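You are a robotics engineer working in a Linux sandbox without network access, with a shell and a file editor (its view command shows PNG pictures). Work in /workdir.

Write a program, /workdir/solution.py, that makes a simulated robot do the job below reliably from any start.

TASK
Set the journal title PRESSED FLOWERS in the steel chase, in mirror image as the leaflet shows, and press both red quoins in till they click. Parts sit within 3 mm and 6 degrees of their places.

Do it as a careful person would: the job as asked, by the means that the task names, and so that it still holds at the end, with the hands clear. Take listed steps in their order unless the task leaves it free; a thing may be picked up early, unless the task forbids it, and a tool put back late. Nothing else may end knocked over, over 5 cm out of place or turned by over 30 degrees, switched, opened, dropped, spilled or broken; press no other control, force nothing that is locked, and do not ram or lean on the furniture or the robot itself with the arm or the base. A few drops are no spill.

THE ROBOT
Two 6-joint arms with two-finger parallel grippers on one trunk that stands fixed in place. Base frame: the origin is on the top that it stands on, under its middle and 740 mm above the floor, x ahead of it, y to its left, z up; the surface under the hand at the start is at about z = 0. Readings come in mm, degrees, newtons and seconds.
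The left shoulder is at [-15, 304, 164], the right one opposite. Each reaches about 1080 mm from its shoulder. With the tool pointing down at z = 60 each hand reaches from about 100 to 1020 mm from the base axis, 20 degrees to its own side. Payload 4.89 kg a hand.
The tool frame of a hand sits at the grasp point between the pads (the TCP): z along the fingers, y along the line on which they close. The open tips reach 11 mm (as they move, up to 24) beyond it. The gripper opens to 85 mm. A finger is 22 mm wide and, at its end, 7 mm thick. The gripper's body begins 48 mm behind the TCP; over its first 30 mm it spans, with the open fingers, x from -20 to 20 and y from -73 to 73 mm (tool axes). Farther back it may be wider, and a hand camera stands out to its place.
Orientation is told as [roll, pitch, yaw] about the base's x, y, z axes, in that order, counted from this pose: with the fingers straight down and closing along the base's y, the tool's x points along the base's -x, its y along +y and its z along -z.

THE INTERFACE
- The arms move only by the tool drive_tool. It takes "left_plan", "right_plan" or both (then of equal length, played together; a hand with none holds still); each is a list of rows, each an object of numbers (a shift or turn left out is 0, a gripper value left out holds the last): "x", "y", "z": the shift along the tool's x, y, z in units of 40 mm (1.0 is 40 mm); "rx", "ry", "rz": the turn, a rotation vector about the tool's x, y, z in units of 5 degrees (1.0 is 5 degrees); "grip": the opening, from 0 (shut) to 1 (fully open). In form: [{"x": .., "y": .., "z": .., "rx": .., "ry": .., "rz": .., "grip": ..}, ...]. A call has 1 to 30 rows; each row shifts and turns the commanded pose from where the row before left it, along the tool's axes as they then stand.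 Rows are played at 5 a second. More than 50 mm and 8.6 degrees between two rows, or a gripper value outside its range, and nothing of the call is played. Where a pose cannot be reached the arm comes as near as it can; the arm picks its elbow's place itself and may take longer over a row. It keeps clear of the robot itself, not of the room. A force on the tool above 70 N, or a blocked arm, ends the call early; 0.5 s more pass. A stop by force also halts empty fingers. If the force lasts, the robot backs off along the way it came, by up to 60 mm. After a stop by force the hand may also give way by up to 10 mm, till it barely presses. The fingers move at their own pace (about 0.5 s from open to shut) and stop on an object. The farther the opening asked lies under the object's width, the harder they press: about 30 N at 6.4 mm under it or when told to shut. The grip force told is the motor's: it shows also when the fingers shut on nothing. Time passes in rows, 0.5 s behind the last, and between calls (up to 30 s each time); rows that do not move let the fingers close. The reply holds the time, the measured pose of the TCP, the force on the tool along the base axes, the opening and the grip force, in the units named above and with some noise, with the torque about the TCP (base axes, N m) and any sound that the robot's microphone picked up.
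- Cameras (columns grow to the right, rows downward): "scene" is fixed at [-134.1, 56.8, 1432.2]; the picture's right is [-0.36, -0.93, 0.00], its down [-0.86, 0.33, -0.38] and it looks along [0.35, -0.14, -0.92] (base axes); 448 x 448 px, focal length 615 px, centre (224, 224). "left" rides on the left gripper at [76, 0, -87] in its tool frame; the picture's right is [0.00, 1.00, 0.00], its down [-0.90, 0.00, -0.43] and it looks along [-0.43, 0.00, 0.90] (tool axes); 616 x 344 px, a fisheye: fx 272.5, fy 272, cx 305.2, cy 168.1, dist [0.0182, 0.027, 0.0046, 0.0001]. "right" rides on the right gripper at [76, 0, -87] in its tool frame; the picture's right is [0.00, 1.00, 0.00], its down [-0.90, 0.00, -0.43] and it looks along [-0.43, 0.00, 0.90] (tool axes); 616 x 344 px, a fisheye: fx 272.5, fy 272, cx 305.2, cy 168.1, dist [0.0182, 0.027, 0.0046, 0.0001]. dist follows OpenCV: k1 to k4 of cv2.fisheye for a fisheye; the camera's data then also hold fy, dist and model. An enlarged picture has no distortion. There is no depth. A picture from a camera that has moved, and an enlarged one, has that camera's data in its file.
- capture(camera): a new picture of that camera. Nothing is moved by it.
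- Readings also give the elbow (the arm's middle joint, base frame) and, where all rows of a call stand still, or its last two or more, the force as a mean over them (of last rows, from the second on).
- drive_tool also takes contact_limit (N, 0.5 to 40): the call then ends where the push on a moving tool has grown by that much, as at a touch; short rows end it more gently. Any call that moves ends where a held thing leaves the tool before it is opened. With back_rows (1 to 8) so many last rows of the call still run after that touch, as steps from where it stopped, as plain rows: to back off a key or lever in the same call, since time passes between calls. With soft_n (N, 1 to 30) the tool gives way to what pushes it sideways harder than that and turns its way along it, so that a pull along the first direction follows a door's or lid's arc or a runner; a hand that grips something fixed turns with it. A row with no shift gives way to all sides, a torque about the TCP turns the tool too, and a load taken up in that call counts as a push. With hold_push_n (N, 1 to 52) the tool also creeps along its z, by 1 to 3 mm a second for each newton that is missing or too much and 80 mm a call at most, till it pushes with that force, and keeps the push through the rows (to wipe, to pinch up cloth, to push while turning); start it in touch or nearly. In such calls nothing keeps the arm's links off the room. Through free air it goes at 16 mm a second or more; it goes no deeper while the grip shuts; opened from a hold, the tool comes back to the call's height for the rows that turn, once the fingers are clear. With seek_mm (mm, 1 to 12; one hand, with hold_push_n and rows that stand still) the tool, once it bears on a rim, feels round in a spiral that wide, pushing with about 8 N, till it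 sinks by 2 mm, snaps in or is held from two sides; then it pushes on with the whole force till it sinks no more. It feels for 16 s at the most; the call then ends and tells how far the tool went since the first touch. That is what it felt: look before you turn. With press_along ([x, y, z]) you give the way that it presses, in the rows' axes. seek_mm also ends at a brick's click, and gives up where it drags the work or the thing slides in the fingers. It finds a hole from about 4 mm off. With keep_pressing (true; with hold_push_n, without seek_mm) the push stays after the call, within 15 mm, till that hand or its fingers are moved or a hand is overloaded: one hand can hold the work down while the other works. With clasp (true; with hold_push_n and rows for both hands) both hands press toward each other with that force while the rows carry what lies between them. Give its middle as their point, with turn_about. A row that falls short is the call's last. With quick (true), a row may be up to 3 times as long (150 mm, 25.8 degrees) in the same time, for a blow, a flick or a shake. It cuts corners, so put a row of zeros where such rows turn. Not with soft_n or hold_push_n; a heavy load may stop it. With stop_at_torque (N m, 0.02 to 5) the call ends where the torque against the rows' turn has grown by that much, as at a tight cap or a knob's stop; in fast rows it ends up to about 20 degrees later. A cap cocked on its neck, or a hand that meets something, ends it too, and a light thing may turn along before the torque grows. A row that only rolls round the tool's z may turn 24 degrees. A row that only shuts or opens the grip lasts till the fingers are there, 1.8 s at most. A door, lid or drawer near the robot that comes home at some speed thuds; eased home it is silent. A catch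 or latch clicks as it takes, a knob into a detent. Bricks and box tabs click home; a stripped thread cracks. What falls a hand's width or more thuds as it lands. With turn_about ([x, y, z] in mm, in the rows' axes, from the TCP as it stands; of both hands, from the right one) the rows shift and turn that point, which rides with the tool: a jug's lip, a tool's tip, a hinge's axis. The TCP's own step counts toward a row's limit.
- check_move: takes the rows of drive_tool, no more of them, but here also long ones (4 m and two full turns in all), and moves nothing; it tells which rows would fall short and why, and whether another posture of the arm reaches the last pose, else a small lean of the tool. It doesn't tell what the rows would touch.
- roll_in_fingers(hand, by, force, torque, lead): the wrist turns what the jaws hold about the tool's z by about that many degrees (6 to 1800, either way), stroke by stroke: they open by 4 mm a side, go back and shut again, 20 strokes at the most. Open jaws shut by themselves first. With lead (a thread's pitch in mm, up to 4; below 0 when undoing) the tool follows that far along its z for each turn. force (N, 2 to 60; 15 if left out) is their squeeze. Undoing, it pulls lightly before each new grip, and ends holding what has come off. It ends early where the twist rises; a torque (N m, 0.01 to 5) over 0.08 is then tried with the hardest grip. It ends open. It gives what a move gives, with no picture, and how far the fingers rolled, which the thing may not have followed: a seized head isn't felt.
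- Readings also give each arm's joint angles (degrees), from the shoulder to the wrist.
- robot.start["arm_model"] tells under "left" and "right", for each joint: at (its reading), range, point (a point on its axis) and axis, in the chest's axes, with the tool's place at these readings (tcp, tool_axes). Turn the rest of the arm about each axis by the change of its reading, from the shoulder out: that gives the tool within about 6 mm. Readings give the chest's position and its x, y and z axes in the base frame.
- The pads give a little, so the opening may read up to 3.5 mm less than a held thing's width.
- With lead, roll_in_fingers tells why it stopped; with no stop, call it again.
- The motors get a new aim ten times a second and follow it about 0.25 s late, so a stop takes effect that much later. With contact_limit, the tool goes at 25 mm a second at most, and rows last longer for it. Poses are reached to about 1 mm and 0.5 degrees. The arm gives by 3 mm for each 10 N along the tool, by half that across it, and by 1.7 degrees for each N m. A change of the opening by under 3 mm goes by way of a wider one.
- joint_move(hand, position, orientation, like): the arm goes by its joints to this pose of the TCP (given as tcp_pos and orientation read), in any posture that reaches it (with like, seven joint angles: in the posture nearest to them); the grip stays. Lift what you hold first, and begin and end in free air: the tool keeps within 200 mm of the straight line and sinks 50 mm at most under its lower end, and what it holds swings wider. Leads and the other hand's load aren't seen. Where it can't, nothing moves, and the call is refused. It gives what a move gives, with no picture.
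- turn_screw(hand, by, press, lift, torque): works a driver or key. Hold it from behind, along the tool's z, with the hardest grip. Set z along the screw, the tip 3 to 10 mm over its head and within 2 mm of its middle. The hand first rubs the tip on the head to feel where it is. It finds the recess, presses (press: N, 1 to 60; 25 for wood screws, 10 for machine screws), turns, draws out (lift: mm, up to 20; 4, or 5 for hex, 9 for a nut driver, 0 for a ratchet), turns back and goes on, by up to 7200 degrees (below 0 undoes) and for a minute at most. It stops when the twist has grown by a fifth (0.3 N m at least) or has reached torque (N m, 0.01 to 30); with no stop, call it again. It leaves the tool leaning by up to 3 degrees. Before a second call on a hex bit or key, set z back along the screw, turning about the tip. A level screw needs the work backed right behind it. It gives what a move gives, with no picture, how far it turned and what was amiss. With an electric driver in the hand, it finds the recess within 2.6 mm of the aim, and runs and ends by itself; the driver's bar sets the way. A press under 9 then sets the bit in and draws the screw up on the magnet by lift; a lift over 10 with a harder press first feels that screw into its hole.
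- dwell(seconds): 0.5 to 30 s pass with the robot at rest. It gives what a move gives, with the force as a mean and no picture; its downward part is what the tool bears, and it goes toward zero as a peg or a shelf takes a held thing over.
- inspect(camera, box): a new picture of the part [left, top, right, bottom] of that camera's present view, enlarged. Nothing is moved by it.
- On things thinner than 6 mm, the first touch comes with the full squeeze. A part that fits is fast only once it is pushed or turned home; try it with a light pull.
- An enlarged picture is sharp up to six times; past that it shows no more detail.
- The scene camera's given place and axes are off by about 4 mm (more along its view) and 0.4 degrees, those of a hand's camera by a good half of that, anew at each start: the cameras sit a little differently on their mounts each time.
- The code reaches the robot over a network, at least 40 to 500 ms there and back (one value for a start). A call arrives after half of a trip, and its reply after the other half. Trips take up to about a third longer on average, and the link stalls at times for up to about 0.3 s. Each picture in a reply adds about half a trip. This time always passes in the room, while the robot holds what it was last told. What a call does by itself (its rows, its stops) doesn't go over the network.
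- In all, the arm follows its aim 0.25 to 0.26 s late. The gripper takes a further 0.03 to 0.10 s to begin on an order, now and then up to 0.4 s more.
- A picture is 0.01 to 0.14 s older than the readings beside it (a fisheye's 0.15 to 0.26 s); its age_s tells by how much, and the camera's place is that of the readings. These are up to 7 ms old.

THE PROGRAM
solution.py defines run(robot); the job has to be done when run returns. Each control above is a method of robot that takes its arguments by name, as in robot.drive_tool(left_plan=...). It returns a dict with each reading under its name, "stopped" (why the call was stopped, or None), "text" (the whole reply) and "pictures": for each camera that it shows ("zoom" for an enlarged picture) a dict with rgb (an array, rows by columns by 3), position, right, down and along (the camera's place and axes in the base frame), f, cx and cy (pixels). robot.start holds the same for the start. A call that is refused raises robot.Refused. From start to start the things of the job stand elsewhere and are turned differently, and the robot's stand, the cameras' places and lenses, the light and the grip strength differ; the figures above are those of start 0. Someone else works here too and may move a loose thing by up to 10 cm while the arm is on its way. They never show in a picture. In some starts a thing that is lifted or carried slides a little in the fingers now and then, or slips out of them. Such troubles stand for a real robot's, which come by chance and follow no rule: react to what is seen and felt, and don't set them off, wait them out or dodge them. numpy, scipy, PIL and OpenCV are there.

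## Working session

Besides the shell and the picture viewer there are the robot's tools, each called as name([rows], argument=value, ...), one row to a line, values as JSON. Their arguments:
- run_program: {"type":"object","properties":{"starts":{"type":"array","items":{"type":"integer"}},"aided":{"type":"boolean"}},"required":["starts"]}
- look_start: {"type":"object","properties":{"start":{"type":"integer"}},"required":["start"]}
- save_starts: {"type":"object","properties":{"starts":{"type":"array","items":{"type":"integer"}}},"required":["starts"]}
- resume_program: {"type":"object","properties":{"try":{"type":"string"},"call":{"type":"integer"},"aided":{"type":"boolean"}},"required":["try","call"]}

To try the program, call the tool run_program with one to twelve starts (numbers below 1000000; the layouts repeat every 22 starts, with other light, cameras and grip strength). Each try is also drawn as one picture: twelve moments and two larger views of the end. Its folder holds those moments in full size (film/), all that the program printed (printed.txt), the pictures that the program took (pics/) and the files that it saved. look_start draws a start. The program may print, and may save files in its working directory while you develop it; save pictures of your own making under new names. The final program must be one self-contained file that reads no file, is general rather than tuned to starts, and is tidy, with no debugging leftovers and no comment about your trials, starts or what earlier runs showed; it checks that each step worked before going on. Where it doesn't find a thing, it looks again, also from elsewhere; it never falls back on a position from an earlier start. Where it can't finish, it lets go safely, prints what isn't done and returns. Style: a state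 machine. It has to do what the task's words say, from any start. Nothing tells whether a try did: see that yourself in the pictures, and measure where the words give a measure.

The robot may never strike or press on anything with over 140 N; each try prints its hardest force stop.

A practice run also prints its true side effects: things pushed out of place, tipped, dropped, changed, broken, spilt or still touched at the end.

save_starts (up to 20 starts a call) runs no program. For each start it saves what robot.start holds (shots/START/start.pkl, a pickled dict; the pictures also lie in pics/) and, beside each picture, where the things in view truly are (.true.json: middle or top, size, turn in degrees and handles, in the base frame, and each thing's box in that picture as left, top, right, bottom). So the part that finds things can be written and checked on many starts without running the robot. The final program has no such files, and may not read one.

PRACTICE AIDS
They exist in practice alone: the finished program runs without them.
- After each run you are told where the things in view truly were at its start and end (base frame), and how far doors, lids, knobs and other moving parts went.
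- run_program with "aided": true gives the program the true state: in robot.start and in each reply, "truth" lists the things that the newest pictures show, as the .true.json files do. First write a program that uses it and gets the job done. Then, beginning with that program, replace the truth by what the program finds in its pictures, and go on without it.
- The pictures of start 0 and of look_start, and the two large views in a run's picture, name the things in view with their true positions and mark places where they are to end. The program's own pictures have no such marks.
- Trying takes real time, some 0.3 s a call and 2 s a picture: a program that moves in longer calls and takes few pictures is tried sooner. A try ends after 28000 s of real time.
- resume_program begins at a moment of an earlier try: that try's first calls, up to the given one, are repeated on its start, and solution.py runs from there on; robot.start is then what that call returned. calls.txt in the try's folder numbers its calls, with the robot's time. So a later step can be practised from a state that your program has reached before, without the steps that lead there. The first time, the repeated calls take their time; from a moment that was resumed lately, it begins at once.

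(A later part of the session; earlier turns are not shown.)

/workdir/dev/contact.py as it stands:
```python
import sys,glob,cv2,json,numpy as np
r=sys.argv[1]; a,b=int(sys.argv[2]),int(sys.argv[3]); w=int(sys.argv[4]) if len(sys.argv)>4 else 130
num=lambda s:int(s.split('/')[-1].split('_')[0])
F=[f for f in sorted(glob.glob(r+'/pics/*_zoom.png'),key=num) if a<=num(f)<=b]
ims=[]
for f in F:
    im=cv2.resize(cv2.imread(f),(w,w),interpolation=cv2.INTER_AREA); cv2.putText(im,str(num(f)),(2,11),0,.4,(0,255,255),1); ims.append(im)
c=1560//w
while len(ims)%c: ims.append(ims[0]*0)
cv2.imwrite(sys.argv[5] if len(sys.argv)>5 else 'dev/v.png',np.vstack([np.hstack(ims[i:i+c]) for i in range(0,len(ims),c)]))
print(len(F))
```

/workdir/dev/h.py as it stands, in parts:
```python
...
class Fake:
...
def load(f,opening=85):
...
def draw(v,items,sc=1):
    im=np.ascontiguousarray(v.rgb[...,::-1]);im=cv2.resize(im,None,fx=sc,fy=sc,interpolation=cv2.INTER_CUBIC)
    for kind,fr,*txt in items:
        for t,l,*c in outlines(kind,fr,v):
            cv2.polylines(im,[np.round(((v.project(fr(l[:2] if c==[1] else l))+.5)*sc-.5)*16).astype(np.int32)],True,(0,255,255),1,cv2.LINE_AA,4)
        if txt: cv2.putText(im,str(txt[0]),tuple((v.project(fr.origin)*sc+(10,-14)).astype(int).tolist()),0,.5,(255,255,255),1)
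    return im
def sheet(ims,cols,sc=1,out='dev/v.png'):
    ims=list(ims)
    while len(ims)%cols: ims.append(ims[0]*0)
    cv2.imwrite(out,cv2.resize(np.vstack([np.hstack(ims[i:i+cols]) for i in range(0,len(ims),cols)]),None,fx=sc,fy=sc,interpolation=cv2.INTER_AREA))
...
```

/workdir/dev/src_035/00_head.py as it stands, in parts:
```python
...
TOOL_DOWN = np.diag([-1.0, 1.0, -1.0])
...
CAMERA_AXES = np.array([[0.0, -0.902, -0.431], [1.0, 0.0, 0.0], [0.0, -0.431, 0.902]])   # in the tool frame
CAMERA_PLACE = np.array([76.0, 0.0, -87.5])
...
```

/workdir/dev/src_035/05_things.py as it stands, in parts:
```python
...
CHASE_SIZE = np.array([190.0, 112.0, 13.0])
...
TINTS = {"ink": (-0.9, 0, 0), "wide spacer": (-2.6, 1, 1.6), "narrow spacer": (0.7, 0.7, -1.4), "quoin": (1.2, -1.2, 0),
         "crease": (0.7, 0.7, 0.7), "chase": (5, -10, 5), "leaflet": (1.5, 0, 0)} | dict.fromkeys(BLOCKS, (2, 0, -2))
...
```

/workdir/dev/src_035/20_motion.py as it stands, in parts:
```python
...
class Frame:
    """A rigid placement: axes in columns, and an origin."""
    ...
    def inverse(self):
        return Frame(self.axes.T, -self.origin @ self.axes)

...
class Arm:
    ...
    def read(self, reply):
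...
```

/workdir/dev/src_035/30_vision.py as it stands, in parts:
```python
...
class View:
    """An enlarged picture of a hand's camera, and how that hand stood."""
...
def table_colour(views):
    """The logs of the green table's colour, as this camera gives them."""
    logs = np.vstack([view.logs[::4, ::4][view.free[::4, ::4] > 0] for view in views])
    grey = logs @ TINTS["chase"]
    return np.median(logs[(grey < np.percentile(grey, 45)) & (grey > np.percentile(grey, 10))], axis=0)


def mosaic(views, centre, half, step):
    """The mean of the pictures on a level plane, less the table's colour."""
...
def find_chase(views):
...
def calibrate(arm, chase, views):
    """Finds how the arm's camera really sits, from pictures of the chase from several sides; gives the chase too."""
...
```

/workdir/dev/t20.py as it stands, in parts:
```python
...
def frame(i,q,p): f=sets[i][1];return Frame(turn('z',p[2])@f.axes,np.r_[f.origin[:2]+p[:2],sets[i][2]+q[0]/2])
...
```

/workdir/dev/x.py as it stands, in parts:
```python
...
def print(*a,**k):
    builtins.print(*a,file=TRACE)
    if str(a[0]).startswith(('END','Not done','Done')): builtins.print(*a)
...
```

View /workdir/dev/v.png

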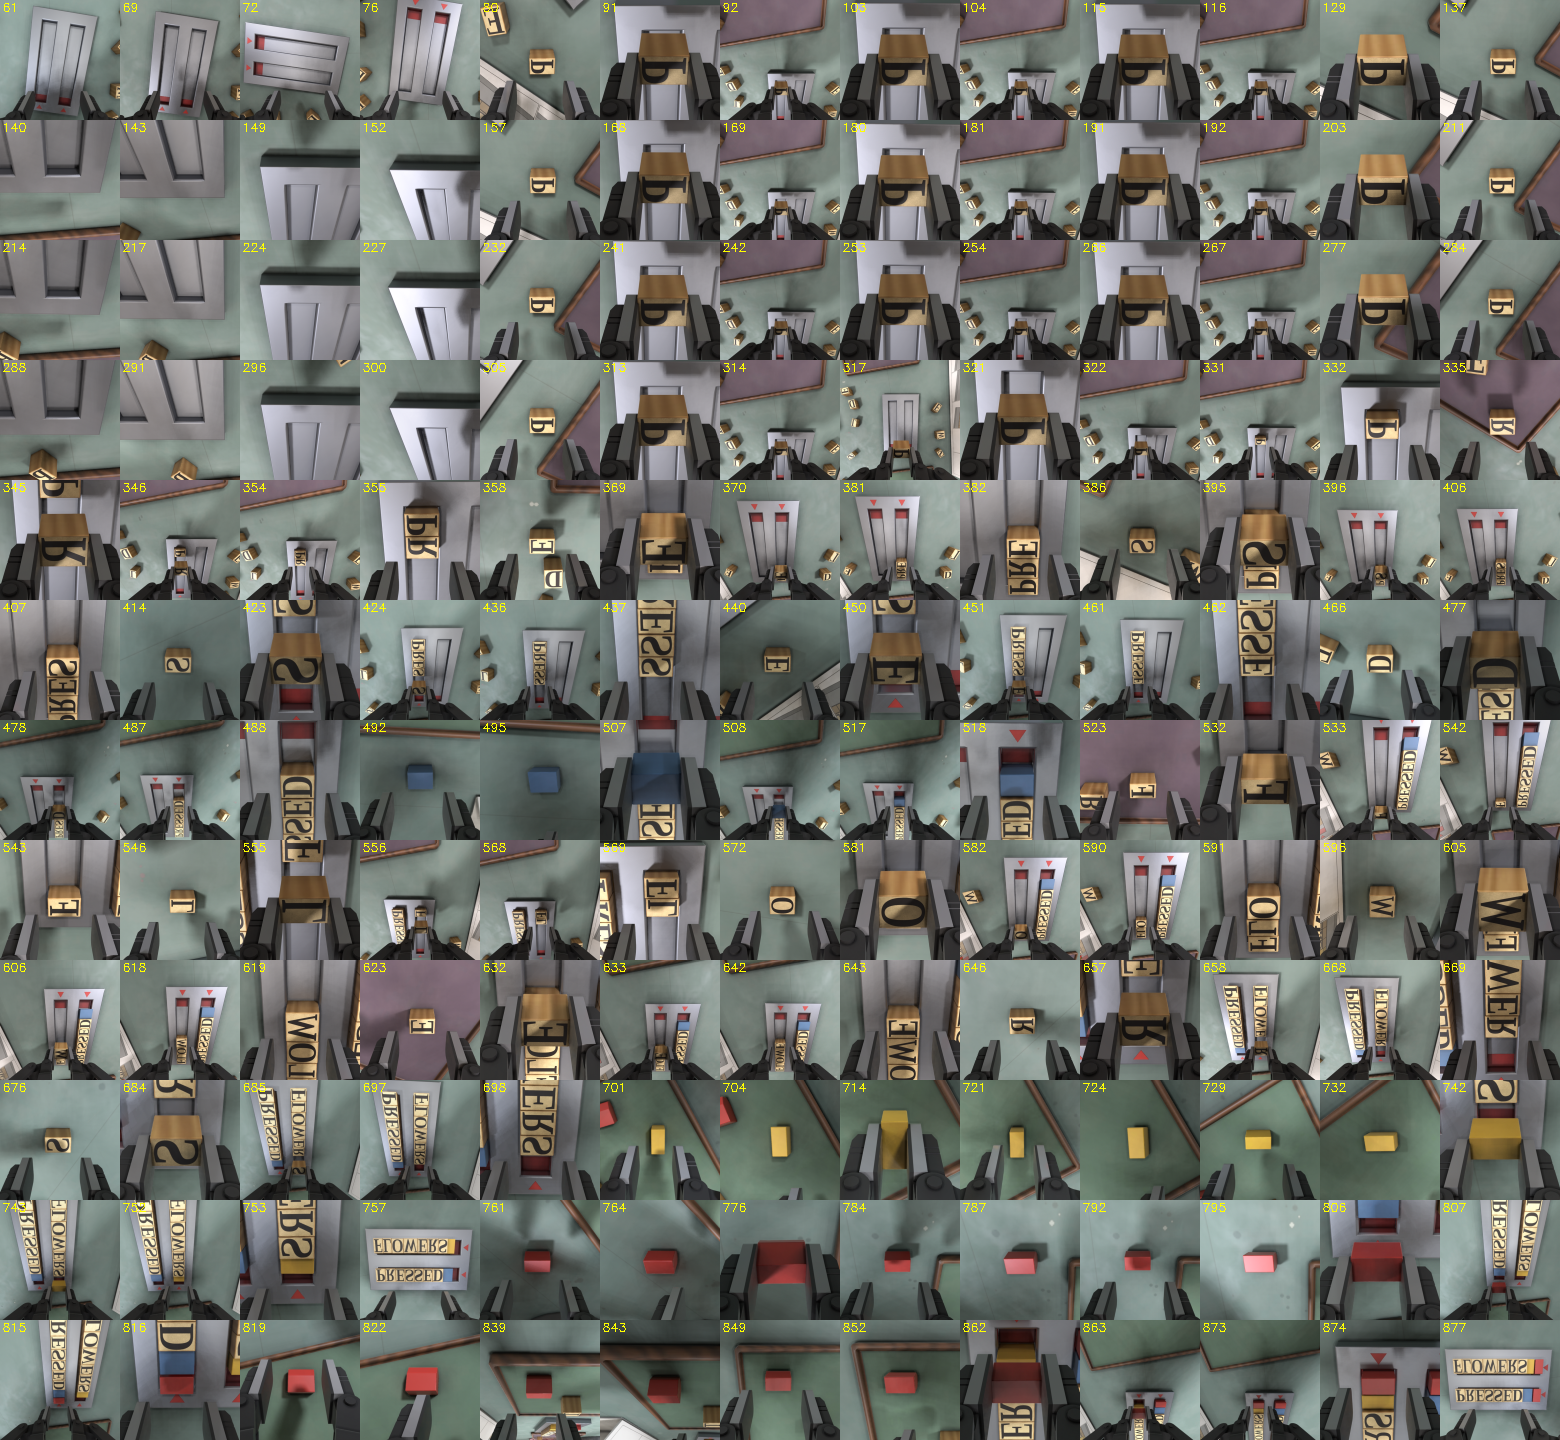

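```bash
cd /workdir && cat src/30_vision.py; cat src/05_things.py; cat dev/dev.sh; ls dev
```

```text
# --------------------------------------------------------------------------- pictures


class View:
    """An enlarged picture of a hand's camera, and how that hand stood."""

    def __init__(self, picture, arm):
        self.arm, self.tool = arm, Frame.tool(arm.pose)
        given = Frame(np.c_[picture["right"], picture["down"], picture["along"]], picture["position"])
        self.lens = self.tool.inverse() @ given
        self.focal, self.centre = picture["f"], np.array([picture["cx"], picture["cy"]])
        self.logs = np.log(cv2.GaussianBlur(picture["rgb"].astype(np.float32), (0, 0), 0.7) + 4)
        self.free = np.ones(self.logs.shape[:2], np.uint8)
        balls = hand_balls(arm.opening)
        for side in (-1, 1):
            finger = balls[(side * balls[:, 1] > 0) & (balls[:, 2] > -40)]
            ends = [finger[:, :3] + finger[:, 3:] * way for way in np.vstack([np.eye(3), -np.eye(3)])]
            self.free = self.without(self.tool(np.vstack(ends))).free

    @property
    def camera(self):
        return self.tool @ self.arm.mount @ self.lens

    def without(self, *bodies):
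        """The same picture, less what these convex bodies, each given by its corners, cover in it."""
        view = copy.copy(self)
        view.free = self.free.copy()
        for corners in bodies:
            cv2.fillConvexPoly(view.free, cv2.convexHull(self.project(corners).astype(np.int32)), 0)
        return view

    def project(self, points):
        local = self.camera.inverse()(points)
        return self.centre + self.focal * local[..., :2] / np.maximum(local[..., 2:], 1)

    def scale(self, point):
        """Pixels to the mm at this point."""
        return self.focal / max(self.camera.inverse()(point)[2], 1)

    def at_height(self, points, z):
        """Where the rays to these points cross a level plane."""
        rays = points - self.camera.origin
        return self.camera.origin + rays * (z - self.camera.origin[2]) / rays[..., 2:]

    def read(self, pixels):
        """The logs of the colours at a grid of pixels, and whether each is seen."""
        pixels = pixels.astype(np.float32)
        return (cv2.remap(self.logs, pixels, None, cv2.INTER_LINEAR, borderMode=cv2.BORDER_REPLICATE),
                cv2.remap(self.free, pixels, None, cv2.INTER_NEAREST) > 0)

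    def sees(self, points):
        return self.read(self.project(points)[None])[1].all()

    def flattened(self, plane, half, step=1.0):
        """The picture on a grid round the plane's origin; columns go with its x, rows with its y."""
        x, y = np.meshgrid(*(step * np.arange(-round(h / step), round(h / step) + 1) for h in half))
        return self.read(self.project(plane(np.dstack([x, y, 0 * x]))))


def box_corners(size):
    return np.array(list(itertools.product(*[(-s / 2, s / 2) for s in size])))


def body(kind):
    """The corners of a part or the leaflet in its own frame."""
    if kind == "leaflet":
        return (box_corners((LEAFLET_LENGTH, LEAFLET_WIDTH, 1)) + (LEAFLET_LENGTH / 2, 0, 0)) @ turn("y", LEAFLET_SLOPE)
    corners = box_corners(SIZES[kind])
    if kind == "quoin":
        foot = corners[corners[:, 2] < 0]
        return np.vstack([corners[corners[:, 2] > 0], foot + (0, 0, QUOIN_TAPER),
                          foot - np.sign(foot) * QUOIN_FOOT])
    return corners


@functools.lru_cache(maxsize=None)
def marks(kind):
    """The outlines on top of a letter or the chase, each with the tint inside it."""
    if kind == "chase":
        long, wide, top = CHASE_SIZE / (2, 2, 1)
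        loops = [("chase", rectangle(-long, long, -wide, wide))]
        loops += [("quoin", [(-81, y), (-90, y + 6), (-90, y - 6)]) for y, _ in ROWS]
        return [(np.array(TINTS[tint]), np.c_[loop, np.full(len(loop), top)]) for tint, loop in loops]
    loops = [np.array([p.split(",") for p in text.split()], float) / 10 for text in GLYPHS[kind].split("/")]
    return [(np.array(TINTS["ink"]) * (-1 if i else 1), np.c_[loop, np.full(len(loop), SIZES[kind][2] / 2)])
            for i, loop in enumerate(loops)]


@functools.lru_cache(maxsize=None)
def faces(kind):
    """The outward normal of each face of a part, and which corners it has."""
    planes = np.unique(ConvexHull(body(kind)).equations.round(6), axis=0)
    return [(plane[:3], np.abs(body(kind) @ plane[:3] + plane[3]) < 0.01) for plane in planes]


def creases(kind, frame, view):
    """The edges between the faces that a picture shows: their two ends, and the middle of the lighter face."""
    corners, eye = body(kind), unit(frame.inverse()(view.camera.origin))

    def lightness(face):
        return view.read(view.project(frame((corners[face] + corners[face].mean(0)) / 2))[None])[0].mean()

    shown = sorted((face for normal, face in faces(kind) if normal @ eye > 0.2), key=lightness)
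    return [np.vstack([corners[dark & light], corners[light].mean(0)])
            for dark, light in itertools.combinations(shown, 2) if (dark & light).sum() == 2]


def outlines(kind, frame, view):
    """The loops by which a thing is measured, each with the tint inside it and how many of its sides count."""
    if kind in GLYPHS or kind == "chase":
        return [(tint, loop, len(loop)) for tint, loop in marks(kind)]
    corners = body(kind)
    hull = cv2.convexHull(view.project(frame(corners)).astype(np.float32), returnPoints=False)[:, 0]
    inner = creases(kind, frame, view) if kind in SIZES else []
    return [(TINTS[kind], corners[hull], len(hull))] + [(TINTS["crease"], loop, 1) for loop in inner]


class Trace:
    """The edges of a thing as one picture shows them, sought within reach (mm) of where it is thought to be."""

    def __init__(self, kind, frame, view, reach, held=False):
        self.view, self.scale = view, view.scale(frame.origin)
        self.spacing, bodily = 0.7 if kind in SIZES else 2.5, kind in SIZES and kind not in GLYPHS
        self.tolerance = math.hypot(0.55 if bodily else 0.25, 0.7 / self.scale)
        points, across, tints = [], [], []
        for tint, loop, count in outlines(kind, frame, view):
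            corners = view.project(frame(loop))
            sides = np.roll(corners, -1, 0) - corners
            lengths = np.linalg.norm(np.roll(loop, -1, 0) - loop, axis=1)
            at = np.arange(self.spacing / 2, lengths[:count].sum(), self.spacing)
            side = np.searchsorted(np.cumsum(lengths), at)
            share = 1 - (np.cumsum(lengths)[side] - at) / lengths[side]
            inward = np.sign(cv2.contourArea(corners.astype(np.float32), oriented=True)) * np.array([-1, 1])
            points.append(loop[side] + share[:, None] * (np.roll(loop, -1, 0) - loop)[side])
            across.append(unit(sides[side] + 1e-9)[:, ::-1] * inward)
            tints.append(np.tile(tint, (len(at), 1)))
        silhouette = len(points[0]) if bodily else 0
        points, across, tints = np.vstack(points), np.vstack(across), np.vstack(tints)

        blur = max(0.15 * self.scale, 0.8 if kind in GLYPHS else 1.2)
        span = max(reach * self.scale, 1.5)
        offsets = blur / 2 * np.arange(-math.ceil(2 * span / blur) - 5, math.ceil(2 * span / blur) + 6)
        pixels = view.project(frame(points))
        colours, seen = 0, np.ones(len(points), bool)
        if kind == "chase":     # where a side shows, its upper and lower edge can't be told apart
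            inside = ((view.project(frame(points * (1, 1, 0))) - pixels) * across).sum(1) > -0.3 * self.scale
            seen = inside | (np.abs(points[:, :2]) < CHASE_SIZE[:2] / 2 - 1).all(1)
        for aside in (-0.35, 0, 0.35):
            start = pixels + aside * self.spacing * self.scale * across[:, ::-1] * (1, -1)
            logs, free = view.read(start[:, None] + offsets[:, None] * across[:, None])
            colours, seen = colours + np.exp(logs), seen & (held | free.all(1))
        # The plain colours tell best where a blurred edge lies; their logs tell it from a shadow.
        plain, logs = (6 * (ndimage.gaussian_filter1d(values, 2, axis=1, order=1) * tints[:, None]).sum(2)
                       for values in (colours / colours.mean(1, keepdims=True), np.log(colours)))
        rises = np.minimum(plain, 1.6 * logs)
        peak = (rises * (np.abs(offsets) <= span) * np.exp(-0.5 * (offsets / span) ** 2)).argmax(1)
        rows, peak = np.arange(len(peak)), np.clip(peak, 1, len(offsets) - 2)
        before, rise, after = rises[rows, peak - 1], rises[rows, peak], rises[rows, peak + 1]
        offset = offsets[peak] + blur / 2 * np.clip((after - before) / (4 * rise - 2 * (after + before) + 1e-9), -1, 1)
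        offset[:silhouette] -= self.scale * (EDGE_LOSS_HELD if held else EDGE_LOSS)
        found = seen & (rise > 0.18)
        self.sought = seen.sum()
        self.points, self.across = points[found], across[found]
        self.pixels = (pixels + offset[:, None] * across)[found]

    def misses(self, frame):
        return ((self.view.project(frame(self.points)) - self.pixels) * self.across).sum(1) / self.scale

    def support(self, frame):
        """The share of the sought outline that the picture bears out."""
        return np.exp(-(self.misses(frame) / self.tolerance) ** 2).sum() / max(self.sought, 1)


# How far a thing may be off, as shifts (mm) and turns (radians), if it lies flat and if it leans on something.
LEVEL, LEANING = (20, 20, 0, 0, 0, 1), (10, 10, 3, 0.5, 0.5, 0.5)


def adjust(misses, doubts, reach, start=None):
    """The step that makes the misses least, with the doubts as its expected size; it keeps to 0 where they are 0."""
    spread = np.diag(np.asarray(doubts, float))[np.flatnonzero(doubts)]
    steps = np.zeros(len(spread)) if start is None else start @ np.linalg.pinv(spread)
    for _ in range(3):
        now = misses(steps @ spread)
        slopes = np.array([misses((steps + d) @ spread) - now for d in 1e-4 * np.eye(len(steps))]).T / 1e-4
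        weighted = slopes.T / (1 + (3 * now / reach) ** 2)
        steps -= np.linalg.solve(weighted @ slopes + np.eye(len(steps)), weighted @ now + steps)
    return steps @ spread


def fit(kind, frame, views, reaches=(2.5, 1.2, 0.7), doubts=LEVEL, hand=None):
    """The thing's frame that agrees best with the pictures, and the share of its outline that they bear out.

    For a thing that is held, hand is the tool's frame, and the doubts are along its axes.
    """
    axes = np.kron(np.eye(2), hand.axes if hand else np.eye(3))
    for reach in reaches:
        traces = [Trace(kind, frame, view, reach, held=bool(hand)) for view in views]
        step = adjust(lambda step: np.concatenate([t.misses(frame.nudged(axes @ step)) for t in traces]), doubts, reach)
        frame = frame.nudged(axes @ step)
    return frame, sum(t.support(frame) * t.sought for t in traces) / max(sum(t.sought for t in traces), 40)


def stamp(areas, yaw, half, step=1.0):
    """A filter that gives the weighted sum of the means over these areas (weight, loops), turned by yaw."""
    size, total = 2 * round(half / step) + 1, 0
    for weight, loops in areas:
        fine = np.zeros((4 * size, 4 * size), np.uint8)
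        turned = [np.asarray(loop, float)[:, :2] @ turn("z", yaw)[:2, :2].T for loop in loops]
        cv2.fillPoly(fine, [np.round(16 * (4 * loop / step + 2 * size - 0.5)).astype(np.int32) for loop in turned],
                     255, shift=4)
        coarse = cv2.resize(fine, (size, size), interpolation=cv2.INTER_AREA).astype(np.float32)
        total = total + weight * coarse / coarse.sum()
    return total.astype(np.float32)


def rectangle(x0, x1, y0, y1):
    return [(x0, y0), (x1, y0), (x1, y1), (x0, y1)]


# --------------------------------------------------------------------------- the chase and the leaflet


def table_colour(views):
    """The logs of the green table's colour, as this camera gives them."""
    logs = np.vstack([view.logs[::4, ::4][view.free[::4, ::4] > 0] for view in views])
    grey = logs @ TINTS["chase"]
    return np.median(logs[(grey < np.percentile(grey, 45)) & (grey > np.percentile(grey, 10))], axis=0)


def mosaic(views, centre, half, step):
    """The mean of the pictures on a level plane, less the table's colour."""
    total, count = 0, 0
    for view in views:
        logs, seen = view.flattened(Frame.flat(*centre, 0), half, step)
        total, count = total + (logs - view.arm.table) * seen[..., None], count + seen
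    return total / np.maximum(count, 1)[..., None]


def best_place(layers, centre, yaws, half, step):
    """The level frame where the stamps of the layers (picture, areas) respond most."""
    best = (-np.inf, None)
    for yaw in yaws:
        response = sum(cv2.filter2D(picture.astype(np.float32), -1, stamp(areas, yaw, half, step),
                                    borderType=cv2.BORDER_CONSTANT) for picture, areas in layers)
        _, top, _, at = cv2.minMaxLoc(response)
        if top > best[0]:
            offset = step * (np.array(at) - np.array(response.shape[::-1]) // 2)
            best = (top, Frame.flat(*(centre[:2] + offset), 0, yaw))
    return best[1]


def find_chase(views):
    centre, (long, wide) = np.array([280.0, 0.0, CHASE_SIZE[2]]), CHASE_SIZE[:2] / 2
    picture = mosaic(views, centre, (260, 360), 3)
    plate = rectangle(-long, long, -wide, wide)
    rim = [rectangle(-long - 12, long + 12, -wide - 12, wide + 12), plate]
    redness = np.clip(picture @ TINTS["quoin"], 0, 0.6)
    layers = [(np.clip(picture @ TINTS["chase"], 0, 1), [(1, [plate]), (-1, rim)]),
              (redness, [(1, [rectangle(-90, -64, y - 6, y + 6) for y, _ in ROWS]), (-1, [plate])])]
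    return fit("chase", best_place(layers, centre, range(0, 360, 4), 126, 3), views, (8, 4, 3))


def find_leaflet(views):
    centre, wide = np.array([470.0, 0.0, 0.0]), LEAFLET_WIDTH / 2
    picture = mosaic(views, centre, (120, 520), 3)
    paper = np.clip(np.minimum(picture @ TINTS["leaflet"] * 2, picture @ TINTS["chase"] * 2), 0, 1)
    areas = [(1, [rectangle(3, 24, -wide, wide)]), (-0.8, [rectangle(-20, -3, -wide, wide)]),
             (-0.2, [rectangle(3, 24, wide + 15, wide + 45), rectangle(3, 24, -wide - 45, -wide - 15)])]
    frame = best_place([(paper, areas)], centre, np.arange(-20, 20.1, 1), 260, 3)
    return fit("leaflet", frame, views, (10, 5, 3))


def calibrate(arm, chase, views):
    """Finds how the arm's camera really sits, from pictures of the chase from several sides; gives the chase too."""
    doubts, step = np.r_[LEVEL, (1.5,) * 3, (0.003,) * 3], np.zeros(12)

    def placed(step):
        arm.mount = Frame(np.eye(3), CAMERA_PLACE).nudged(step[6:]) @ Frame(np.eye(3), -CAMERA_PLACE)
        return chase.nudged(step[:6])

    def misses(step):
        frame = placed(step)
        return np.concatenate([trace.misses(frame) for trace in traces])

    for reach in (8, 5, 2.5, 1.2, 0.8):
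        traces = [Trace("chase", placed(step), view, reach) for view in views]
        step = adjust(misses, doubts, reach, step)
    return fit("chase", placed(step), views[-3:], (1.2,))

# The job. A part's frame lies at its middle: x along the row, y up the letter, z out of its face.
# The chase's frame lies on the table: x toward the closed end of its two pockets.
DEPTH = 24.0
WIDTHS = dict(P=17, R=18, E=16.5, S=16, D=19, F=15.5, L=15, O=19.5, W=24, B=17.5, T=18.5)
BLOCKS = {"thin block": 15.8, "block": 18.2, "wide block": 24}      # letters whose faces haven't been read
SIZES = {kind: np.array([width, DEPTH, 23.0]) for kind, width in (WIDTHS | BLOCKS).items()}
SIZES.update({"wide spacer": np.array([18.0, DEPTH, 20.0]), "narrow spacer": np.array([12.5, DEPTH, 20.0]),
              "quoin": np.array([13.8, DEPTH, 21.0])})
ROWS = ((25.0, [*"PRESSED", "wide spacer"]), (-25.0, [*"FLOWERS", "narrow spacer"]))
DECOYS = ("B", "T")
CHASE_SIZE = np.array([190.0, 112.0, 13.0])
BARS = (0.0, 46.7, -46.7)                         # the middles of the chase's long bars
POCKET_END, POCKET_FLOOR, TYPE_TOP = 76.0, 4.0, 27.0
QUOIN_TAPER, QUOIN_FOOT = 6.5, (3.7, 0, 0)        # how high its foot is bevelled, and by how much
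EDGE_LOSS, EDGE_LOSS_HELD = 0.13, 0.33            # how far inside its size a part's silhouette shows
TRAY_FLOOR = 6.0
LEAFLET_WIDTH, LEAFLET_LENGTH, LEAFLET_SLOPE = 418.0, 302.0, 61.0

# Weights of log red, green and blue by which each thing stands out from what is round it by about 1.
TINTS = {"ink": (-0.9, 0, 0), "wide spacer": (-2.6, 1, 1.6), "narrow spacer": (0.7, 0.7, -1.4), "quoin": (1.2, -1.2, 0),
         "crease": (0.7, 0.7, 0.7), "chase": (5, -10, 5), "leaflet": (1.5, 0, 0)} | dict.fromkeys(BLOCKS, (2, 0, -2))
# The same for the tops of the plain parts against wood and steel.
TOP_TINTS = {"quoin": (0.8, -1.2, 0.4), "narrow spacer": (-0.5, 1.6, -1.1), "wide spacer": (-2.6, 1, 1.6)}
CLEAR_TINT = 0.3
#!/bin/bash
cd /workdir; echo "$1" > dev/opt.py; cat dev/trace.py dev/opt.py > dev/x.py; dev/build.sh dev/x.py
B.pkl
base.py
build.sh
chase0.py
clean_028.py
cmp.py
collect.py
colors.py
contact.py
crop.py
d1.log
d1.pkl
d2.log
d2.pkl
dbg_start16.pkl
dbg_start36.pkl
dbg_start37.pkl
dbg_start39.pkl
dbg_start7.pkl
dbg_start8.pkl
dbg_start9.pkl
det_start16.png
det_start36.png
det_start37.png
det_start39.png
det_start7.png
det_start8.png
det_start9.png
dev.sh
drop.py
e.py
ed.py
ev.py
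ev2.py
exp1.py
fin.py
glyphs.py
h.py
kin.py
last.py
lint.py
lo.py
ls.py
m0.png
m1.png
m2.png
m2.py
m3.png
mg.py
mkglyph.py
montage.py
n1.pkl
n2.pkl
o1.pkl
opt.py
poptest.py
r1.log
r1.pkl
r2.log
raw.py
rect.py
reg.py
resume.py
show.py
src_019
src_023b
src_024
src_026
src_028
src_031
src_034
src_035
src_t
stat.py
sum.py
sum2.py
t.py
t1.py
t10.py
t11.py
t12.py
t13.py
t14.py
t142.py
t142b.py
t142c.py
t15.py
t16.py
t17.py
t18.py
t19.py
t2.py
t20.py
t21.py
t22.py
t23.py
t3.py
t4.py
t5.py
t6.py
t6b.py
t7.py
t8.py
t9.py
th.py
tops.pkl
tp.py
tr.py
trace.py
v.png
v.py
v2.png
x.py
```

```bash
cd /workdir && python3 dev/contact.py runs/035_start232 60 2000 120 dev/v.png; python3 dev/contact.py runs/035_start241 60 2000 120 dev/v2.png
```

```text
127
120
```

View /workdir/dev/v.png

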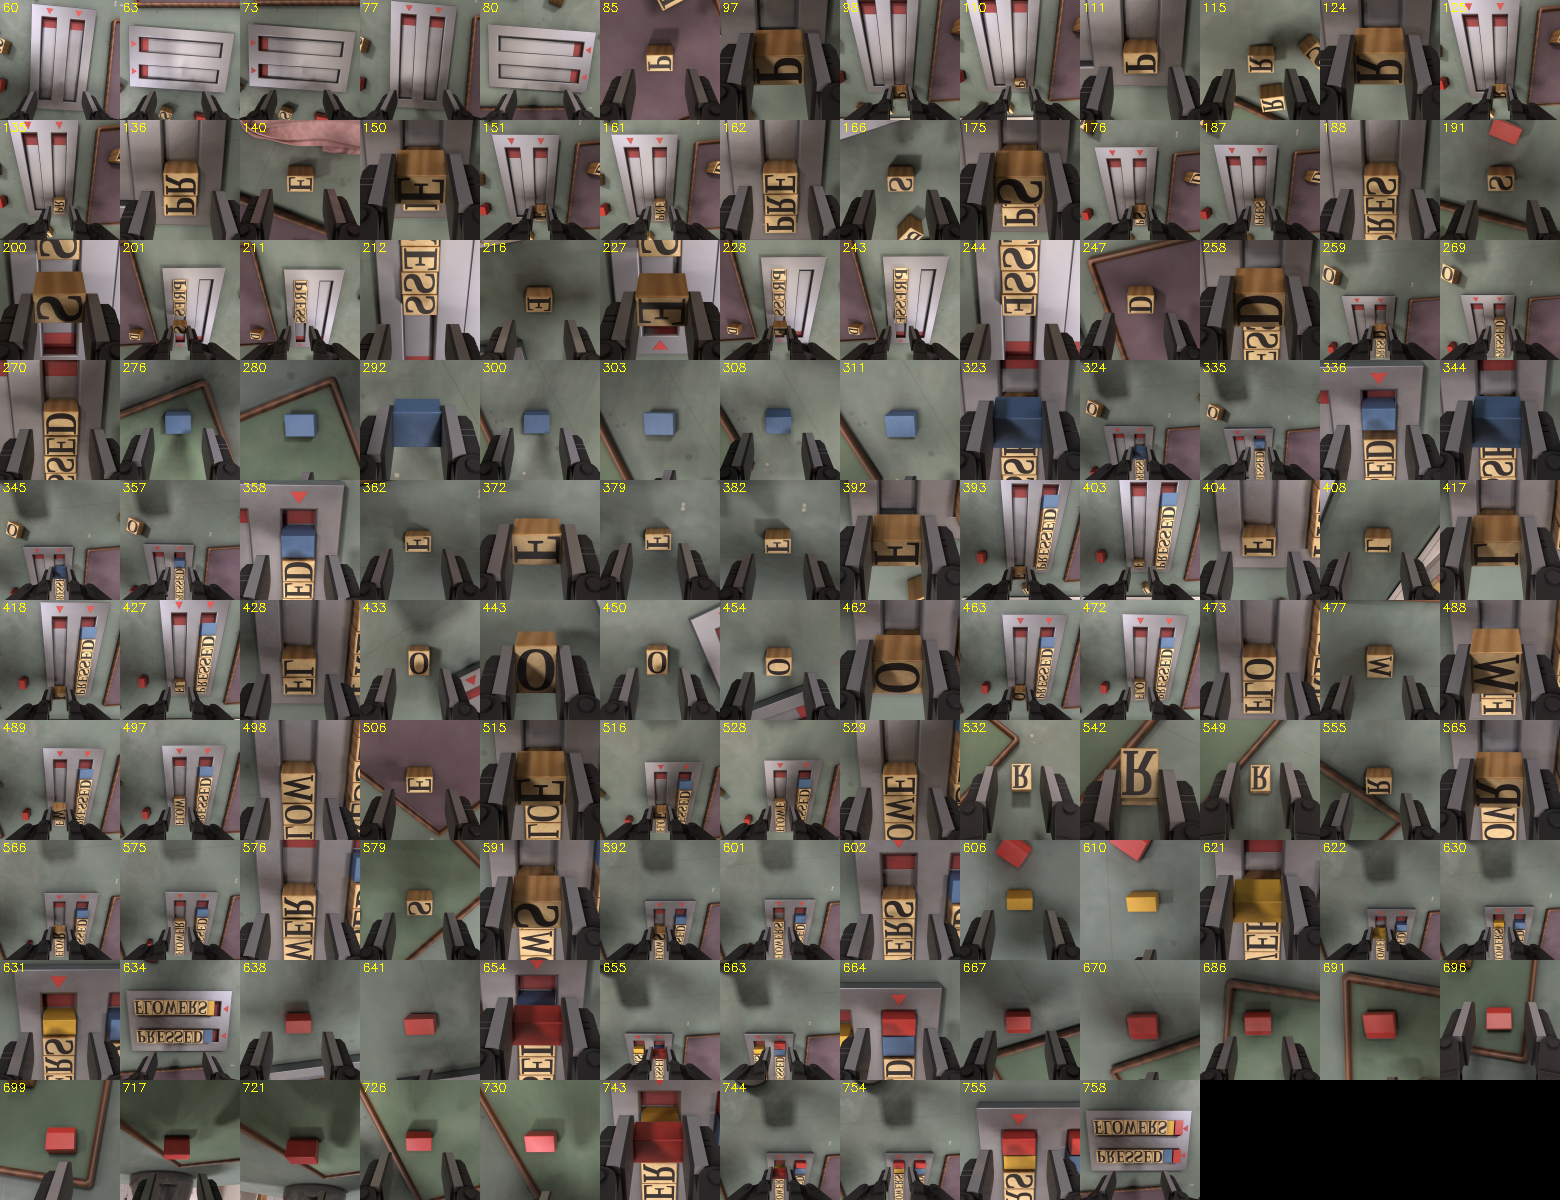

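```bash
cd /workdir && cat > dev/off.py <<'E'
exec(open('dev/h.py').read())
import json
num=lambda s:int(s.split('/')[-1].split('_')[0])
def views_of(run,side,opening):
    arms={n:Fake(n) for n in ('left','right')};V={}
    for f in sorted(glob.glob(run+'/pics/*_zoom.png'),key=num):
        n=num(f); a=side(n)
        if a is None: continue
        p=json.load(open(f[:-4]+'.json')); p['rgb']=cv2.imread(f)[...,::-1]
        cam=Frame(np.c_[p['right'],p['down'],p['along']],p['position'])
        tool=cam@Frame(CAMERA_AXES,CAMERA_PLACE).inverse()
        arm=arms[a]; arm.pose=np.r_[tool.origin,Rotation.from_matrix(tool.axes@TOOL_DOWN).as_euler('xyz',degrees=True)]
        arm.opening=opening(n); v=View(p,arm); v.rgb=p['rgb']; v.pose=arm.pose; V[n]=v
    return arms,V
E
cat > dev/t240.py <<'E'
exec(open('dev/off.py').read())
run='runs/035_start240'
arms,V=views_of(run,lambda n:'left' if n<340 else None,lambda n:60)
for n,v in V.items(): print(n,v.pose.round(1))
E
python3 dev/t240.py; cat src/00_head.py
```

```text
8 [492.  130.  278.5  -0.   12.9   0. ]
11 [491.6 380.5 280.7   0.1  13.2   0.1]
16 [360.  369.  219.9  -0.3  13.3  -0.5]
20 [350.5 110.3 219.1  -0.2  12.9  -0. ]
25 [199.7 140.  220.9   0.3  13.1   0.2]
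34 [ 489.8 -130.2  279.4    0.1   13.1   -0. ]
37 [ 489.  -380.7  280.4   -0.2   13.2   -0.1]
41 [ 361.5 -369.7  220.4   -0.1   13.1   -0.1]
45 [ 351.2 -111.4  219.8   -0.1   13.1   -0.1]
50 [ 202.8 -140.2  219.4   -0.1   13.    -0.1]
54 [318.3  57.4  92.1   0.1  15.1  90.3]
57 [368.3   6.3  93.   -0.3  15.1  -0.5]
61 [316.3 -45.   92.6  -0.1  15.1 -89.6]
69 [317.9 -39.2  93.3   0.3  15.  -90. ]
72 [367.2  13.2  92.7  -0.3  15.1  -0.4]
76 [318.   61.2  93.3  -0.1  15.   90.1]
80 [445.7  94.5  78.3   0.4  -0.1  38.5]
91 [301.4  75.1  77.9  -0.2   0.2 -98.3]
92 [301.5  75.1  77.9  -0.2   0.2 -98.3]
103 [299.9  72.7  76.7   0.2   0.1 -97.7]
104 [299.9  72.7  76.7   0.2   0.1 -97.7]
115 [300.6  73.1  76.6  -0.1   0.  -97.9]
116 [300.7  73.1  76.7  -0.1   0.  -97.9]
129 [414.5 142.9  77.9   0.2   0.3  29.8]
137 [414.2 143.   78.1   0.   -0.1  30. ]
140 [302.6  83.4  86.8  -0.1 -27.1  81.7]
143 [273.7 123.6  88.8  -0.2 -27.1  81.7]
149 [300.1  78.6  86.5  -0.4 -26.9 -97.5]
152 [329.8  39.3  90.1  -0.4 -26.9 -97.5]
157 [414.6 143.9  79.3   0.    0.1  30.1]
168 [300.   72.1  78.5   0.4   0.2 -98.3]
169 [300.   72.3  78.5   0.4   0.2 -98.3]
180 [300.1  72.8  78.2   0.2  -0.  -97.3]
181 [300.1  72.8  78.2   0.2  -0.  -97.3]
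191 [300.2  72.   76.9   0.3   0.1 -97.9]
192 [300.2  72.   76.9   0.3   0.1 -97.9]
203 [377.2 140.7  77.1   0.2   0.2  30.4]
211 [374.8 143.4  76.6   0.4  -0.2  29.8]
214 [301.3  81.7  87.8  -0.3 -26.9  82.7]
217 [271.  121.8  91.2   0.1 -26.7  82.4]
224 [300.7  74.6  87.4  -0.3 -27.1 -97.7]
227 [330.2  35.8  89.9  -0.3 -27.  -97.7]
232 [376.3 142.5  79.9   0.1  -0.3  29.8]
241 [301.6  71.7  79.5  -0.2  -0.  -97.7]
242 [301.6  71.7  79.5  -0.2  -0.  -97.7]
253 [299.9  71.6  77.8   0.1  -0.3 -97.4]
254 [299.9  71.6  77.8   0.1  -0.3 -97.4]
266 [301.2  71.5  78.1  -0.1  -0.3 -98.2]
267 [301.2  71.5  78.1  -0.   -0.3 -98.2]
277 [334.5 142.4  77.   -0.1   0.   29.9]
284 [334.7 141.5  78.   -0.   -0.6  30.2]
288 [301.2  84.3  86.2   0.1 -27.1  81.8]
291 [272.1 123.6  91.1   0.1 -27.1  81.8]
296 [302.   74.6  88.    0.2 -27.2 -97.7]
300 [332.1  34.3  92.    0.1 -27.1 -97.6]
305 [336.5 140.4  77.2  -0.2   0.3  29.7]
313 [301.4  72.2  78.7   0.3  -0.  -98.1]
314 [301.4  72.2  78.7   0.3  -0.  -98.1]
317 [310.5 -40.8 196.6  -0.3  15.1 -98.5]
321 [299.   61.   77.4  -0.1   0.4 -98.1]
322 [299.   61.1  77.3  -0.1   0.4 -98.1]
331 [300.2  62.4  79.8  -0.1   0.1 -98.2]
332 [300.2  62.4  79.7  -0.1   0.1 -98.2]
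335 [ 195.6  206.1   82.7    0.1    0.1 -144.8]
"""Sets PRESSED FLOWERS in the steel chase, in mirror image, and locks both rows with the red quoins.

Units are mm, degrees and newtons, in the robot's base frame unless said otherwise.
"""
import collections
import contextlib
import copy
import functools
import itertools
import math

import cv2
import numpy as np
from scipy import ndimage
from scipy.spatial import ConvexHull
from scipy.spatial.transform import Rotation

# The robot.
X, Y, Z = np.eye(3)
TOOL_DOWN = np.diag([-1.0, 1.0, -1.0])
FULL_OPENING = 85.0
PAD_HALF_WIDTH = 11.0
CAMERA_AXES = np.array([[0.0, -0.902, -0.431], [1.0, 0.0, 0.0], [0.0, -0.431, 0.902]])   # in the tool frame
CAMERA_PLACE = np.array([76.0, 0.0, -87.5])
FISHEYE_FOCAL, FISHEYE_CENTRE, FISHEYE_SIZE = 275.0, np.array([305.0, 168.0]), np.array([616, 344])
MAST_POLE = (np.array([0.0, 0.0, 110.0]), np.array([-170.0, 0.0, 900.0]), 22.0)
```

```bash
cd /workdir && cat > dev/t240.py <<'E'
exec(open('dev/off.py').read())
run='runs/035_start240'
arms,V=views_of(run,lambda n:'left' if n<30 or 65<n<340 else 'right' if n<65 else None,lambda n:85 if n<52 else 60 if n<78 else 24)
S=[v for n,v in V.items() if n<52]
for a in arms.values(): a.table=table_colour([v for v in S if v.arm is a])
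import builtins
ofit=fit
def fit(kind,frame,views,*a,**k):
    r=ofit(kind,frame,views,*a,**k); print('fit',kind,frame.origin,round(frame.yaw,1),'->',r[0].origin,round(r[0].yaw,1),round(r[1],2)); return r
c,s=find_chase(S)
centre=np.array([280.0, 0.0, CHASE_SIZE[2]]); pic=mosaic(S,centre,(260,360),3)
a=np.clip(pic@TINTS['chase'],0,1); b=np.clip(pic@TINTS['quoin'],0,.6)/.6
m=cv2.resize((np.hstack([a,b])*255).astype(np.uint8),None,fx=3,fy=3,interpolation=cv2.INTER_NEAREST); cv2.imwrite('dev/v2.png',m)
ims=[draw(V[n],[('chase',c)]) for n in (20,45)]
c,s=calibrate(arms['right'],c,[v for n,v in V.items() if v.arm is arms['right']]); print(arms['right'].mount.origin)
ims+=[draw(V[n],[('chase',c)]) for n in (54,57)]
c,s=calibrate(arms['left'],c,[v for n,v in V.items() if v.arm is arms['left'] and n<78]); print(arms['left'].mount.origin)
ims+=[draw(V[n],[('chase',c)]) for n in (72,92)]
sheet(ims,3,.8)
E
python3 dev/t240.py
```

```text
fit chase [316.   6.   0.] 84.0 -> [316.61   7.36   0.  ] 81.7 0.4
fit chase [316.96  10.78   0.  ] 81.8 -> [317.    11.04   0.  ] 81.8 0.5
[-0.    1.91 -0.83]
fit chase [317.    11.47   0.  ] 81.9 -> [317.03  11.53   0.  ] 81.9 0.51
[ 2.42 -1.66 -3.75]
```

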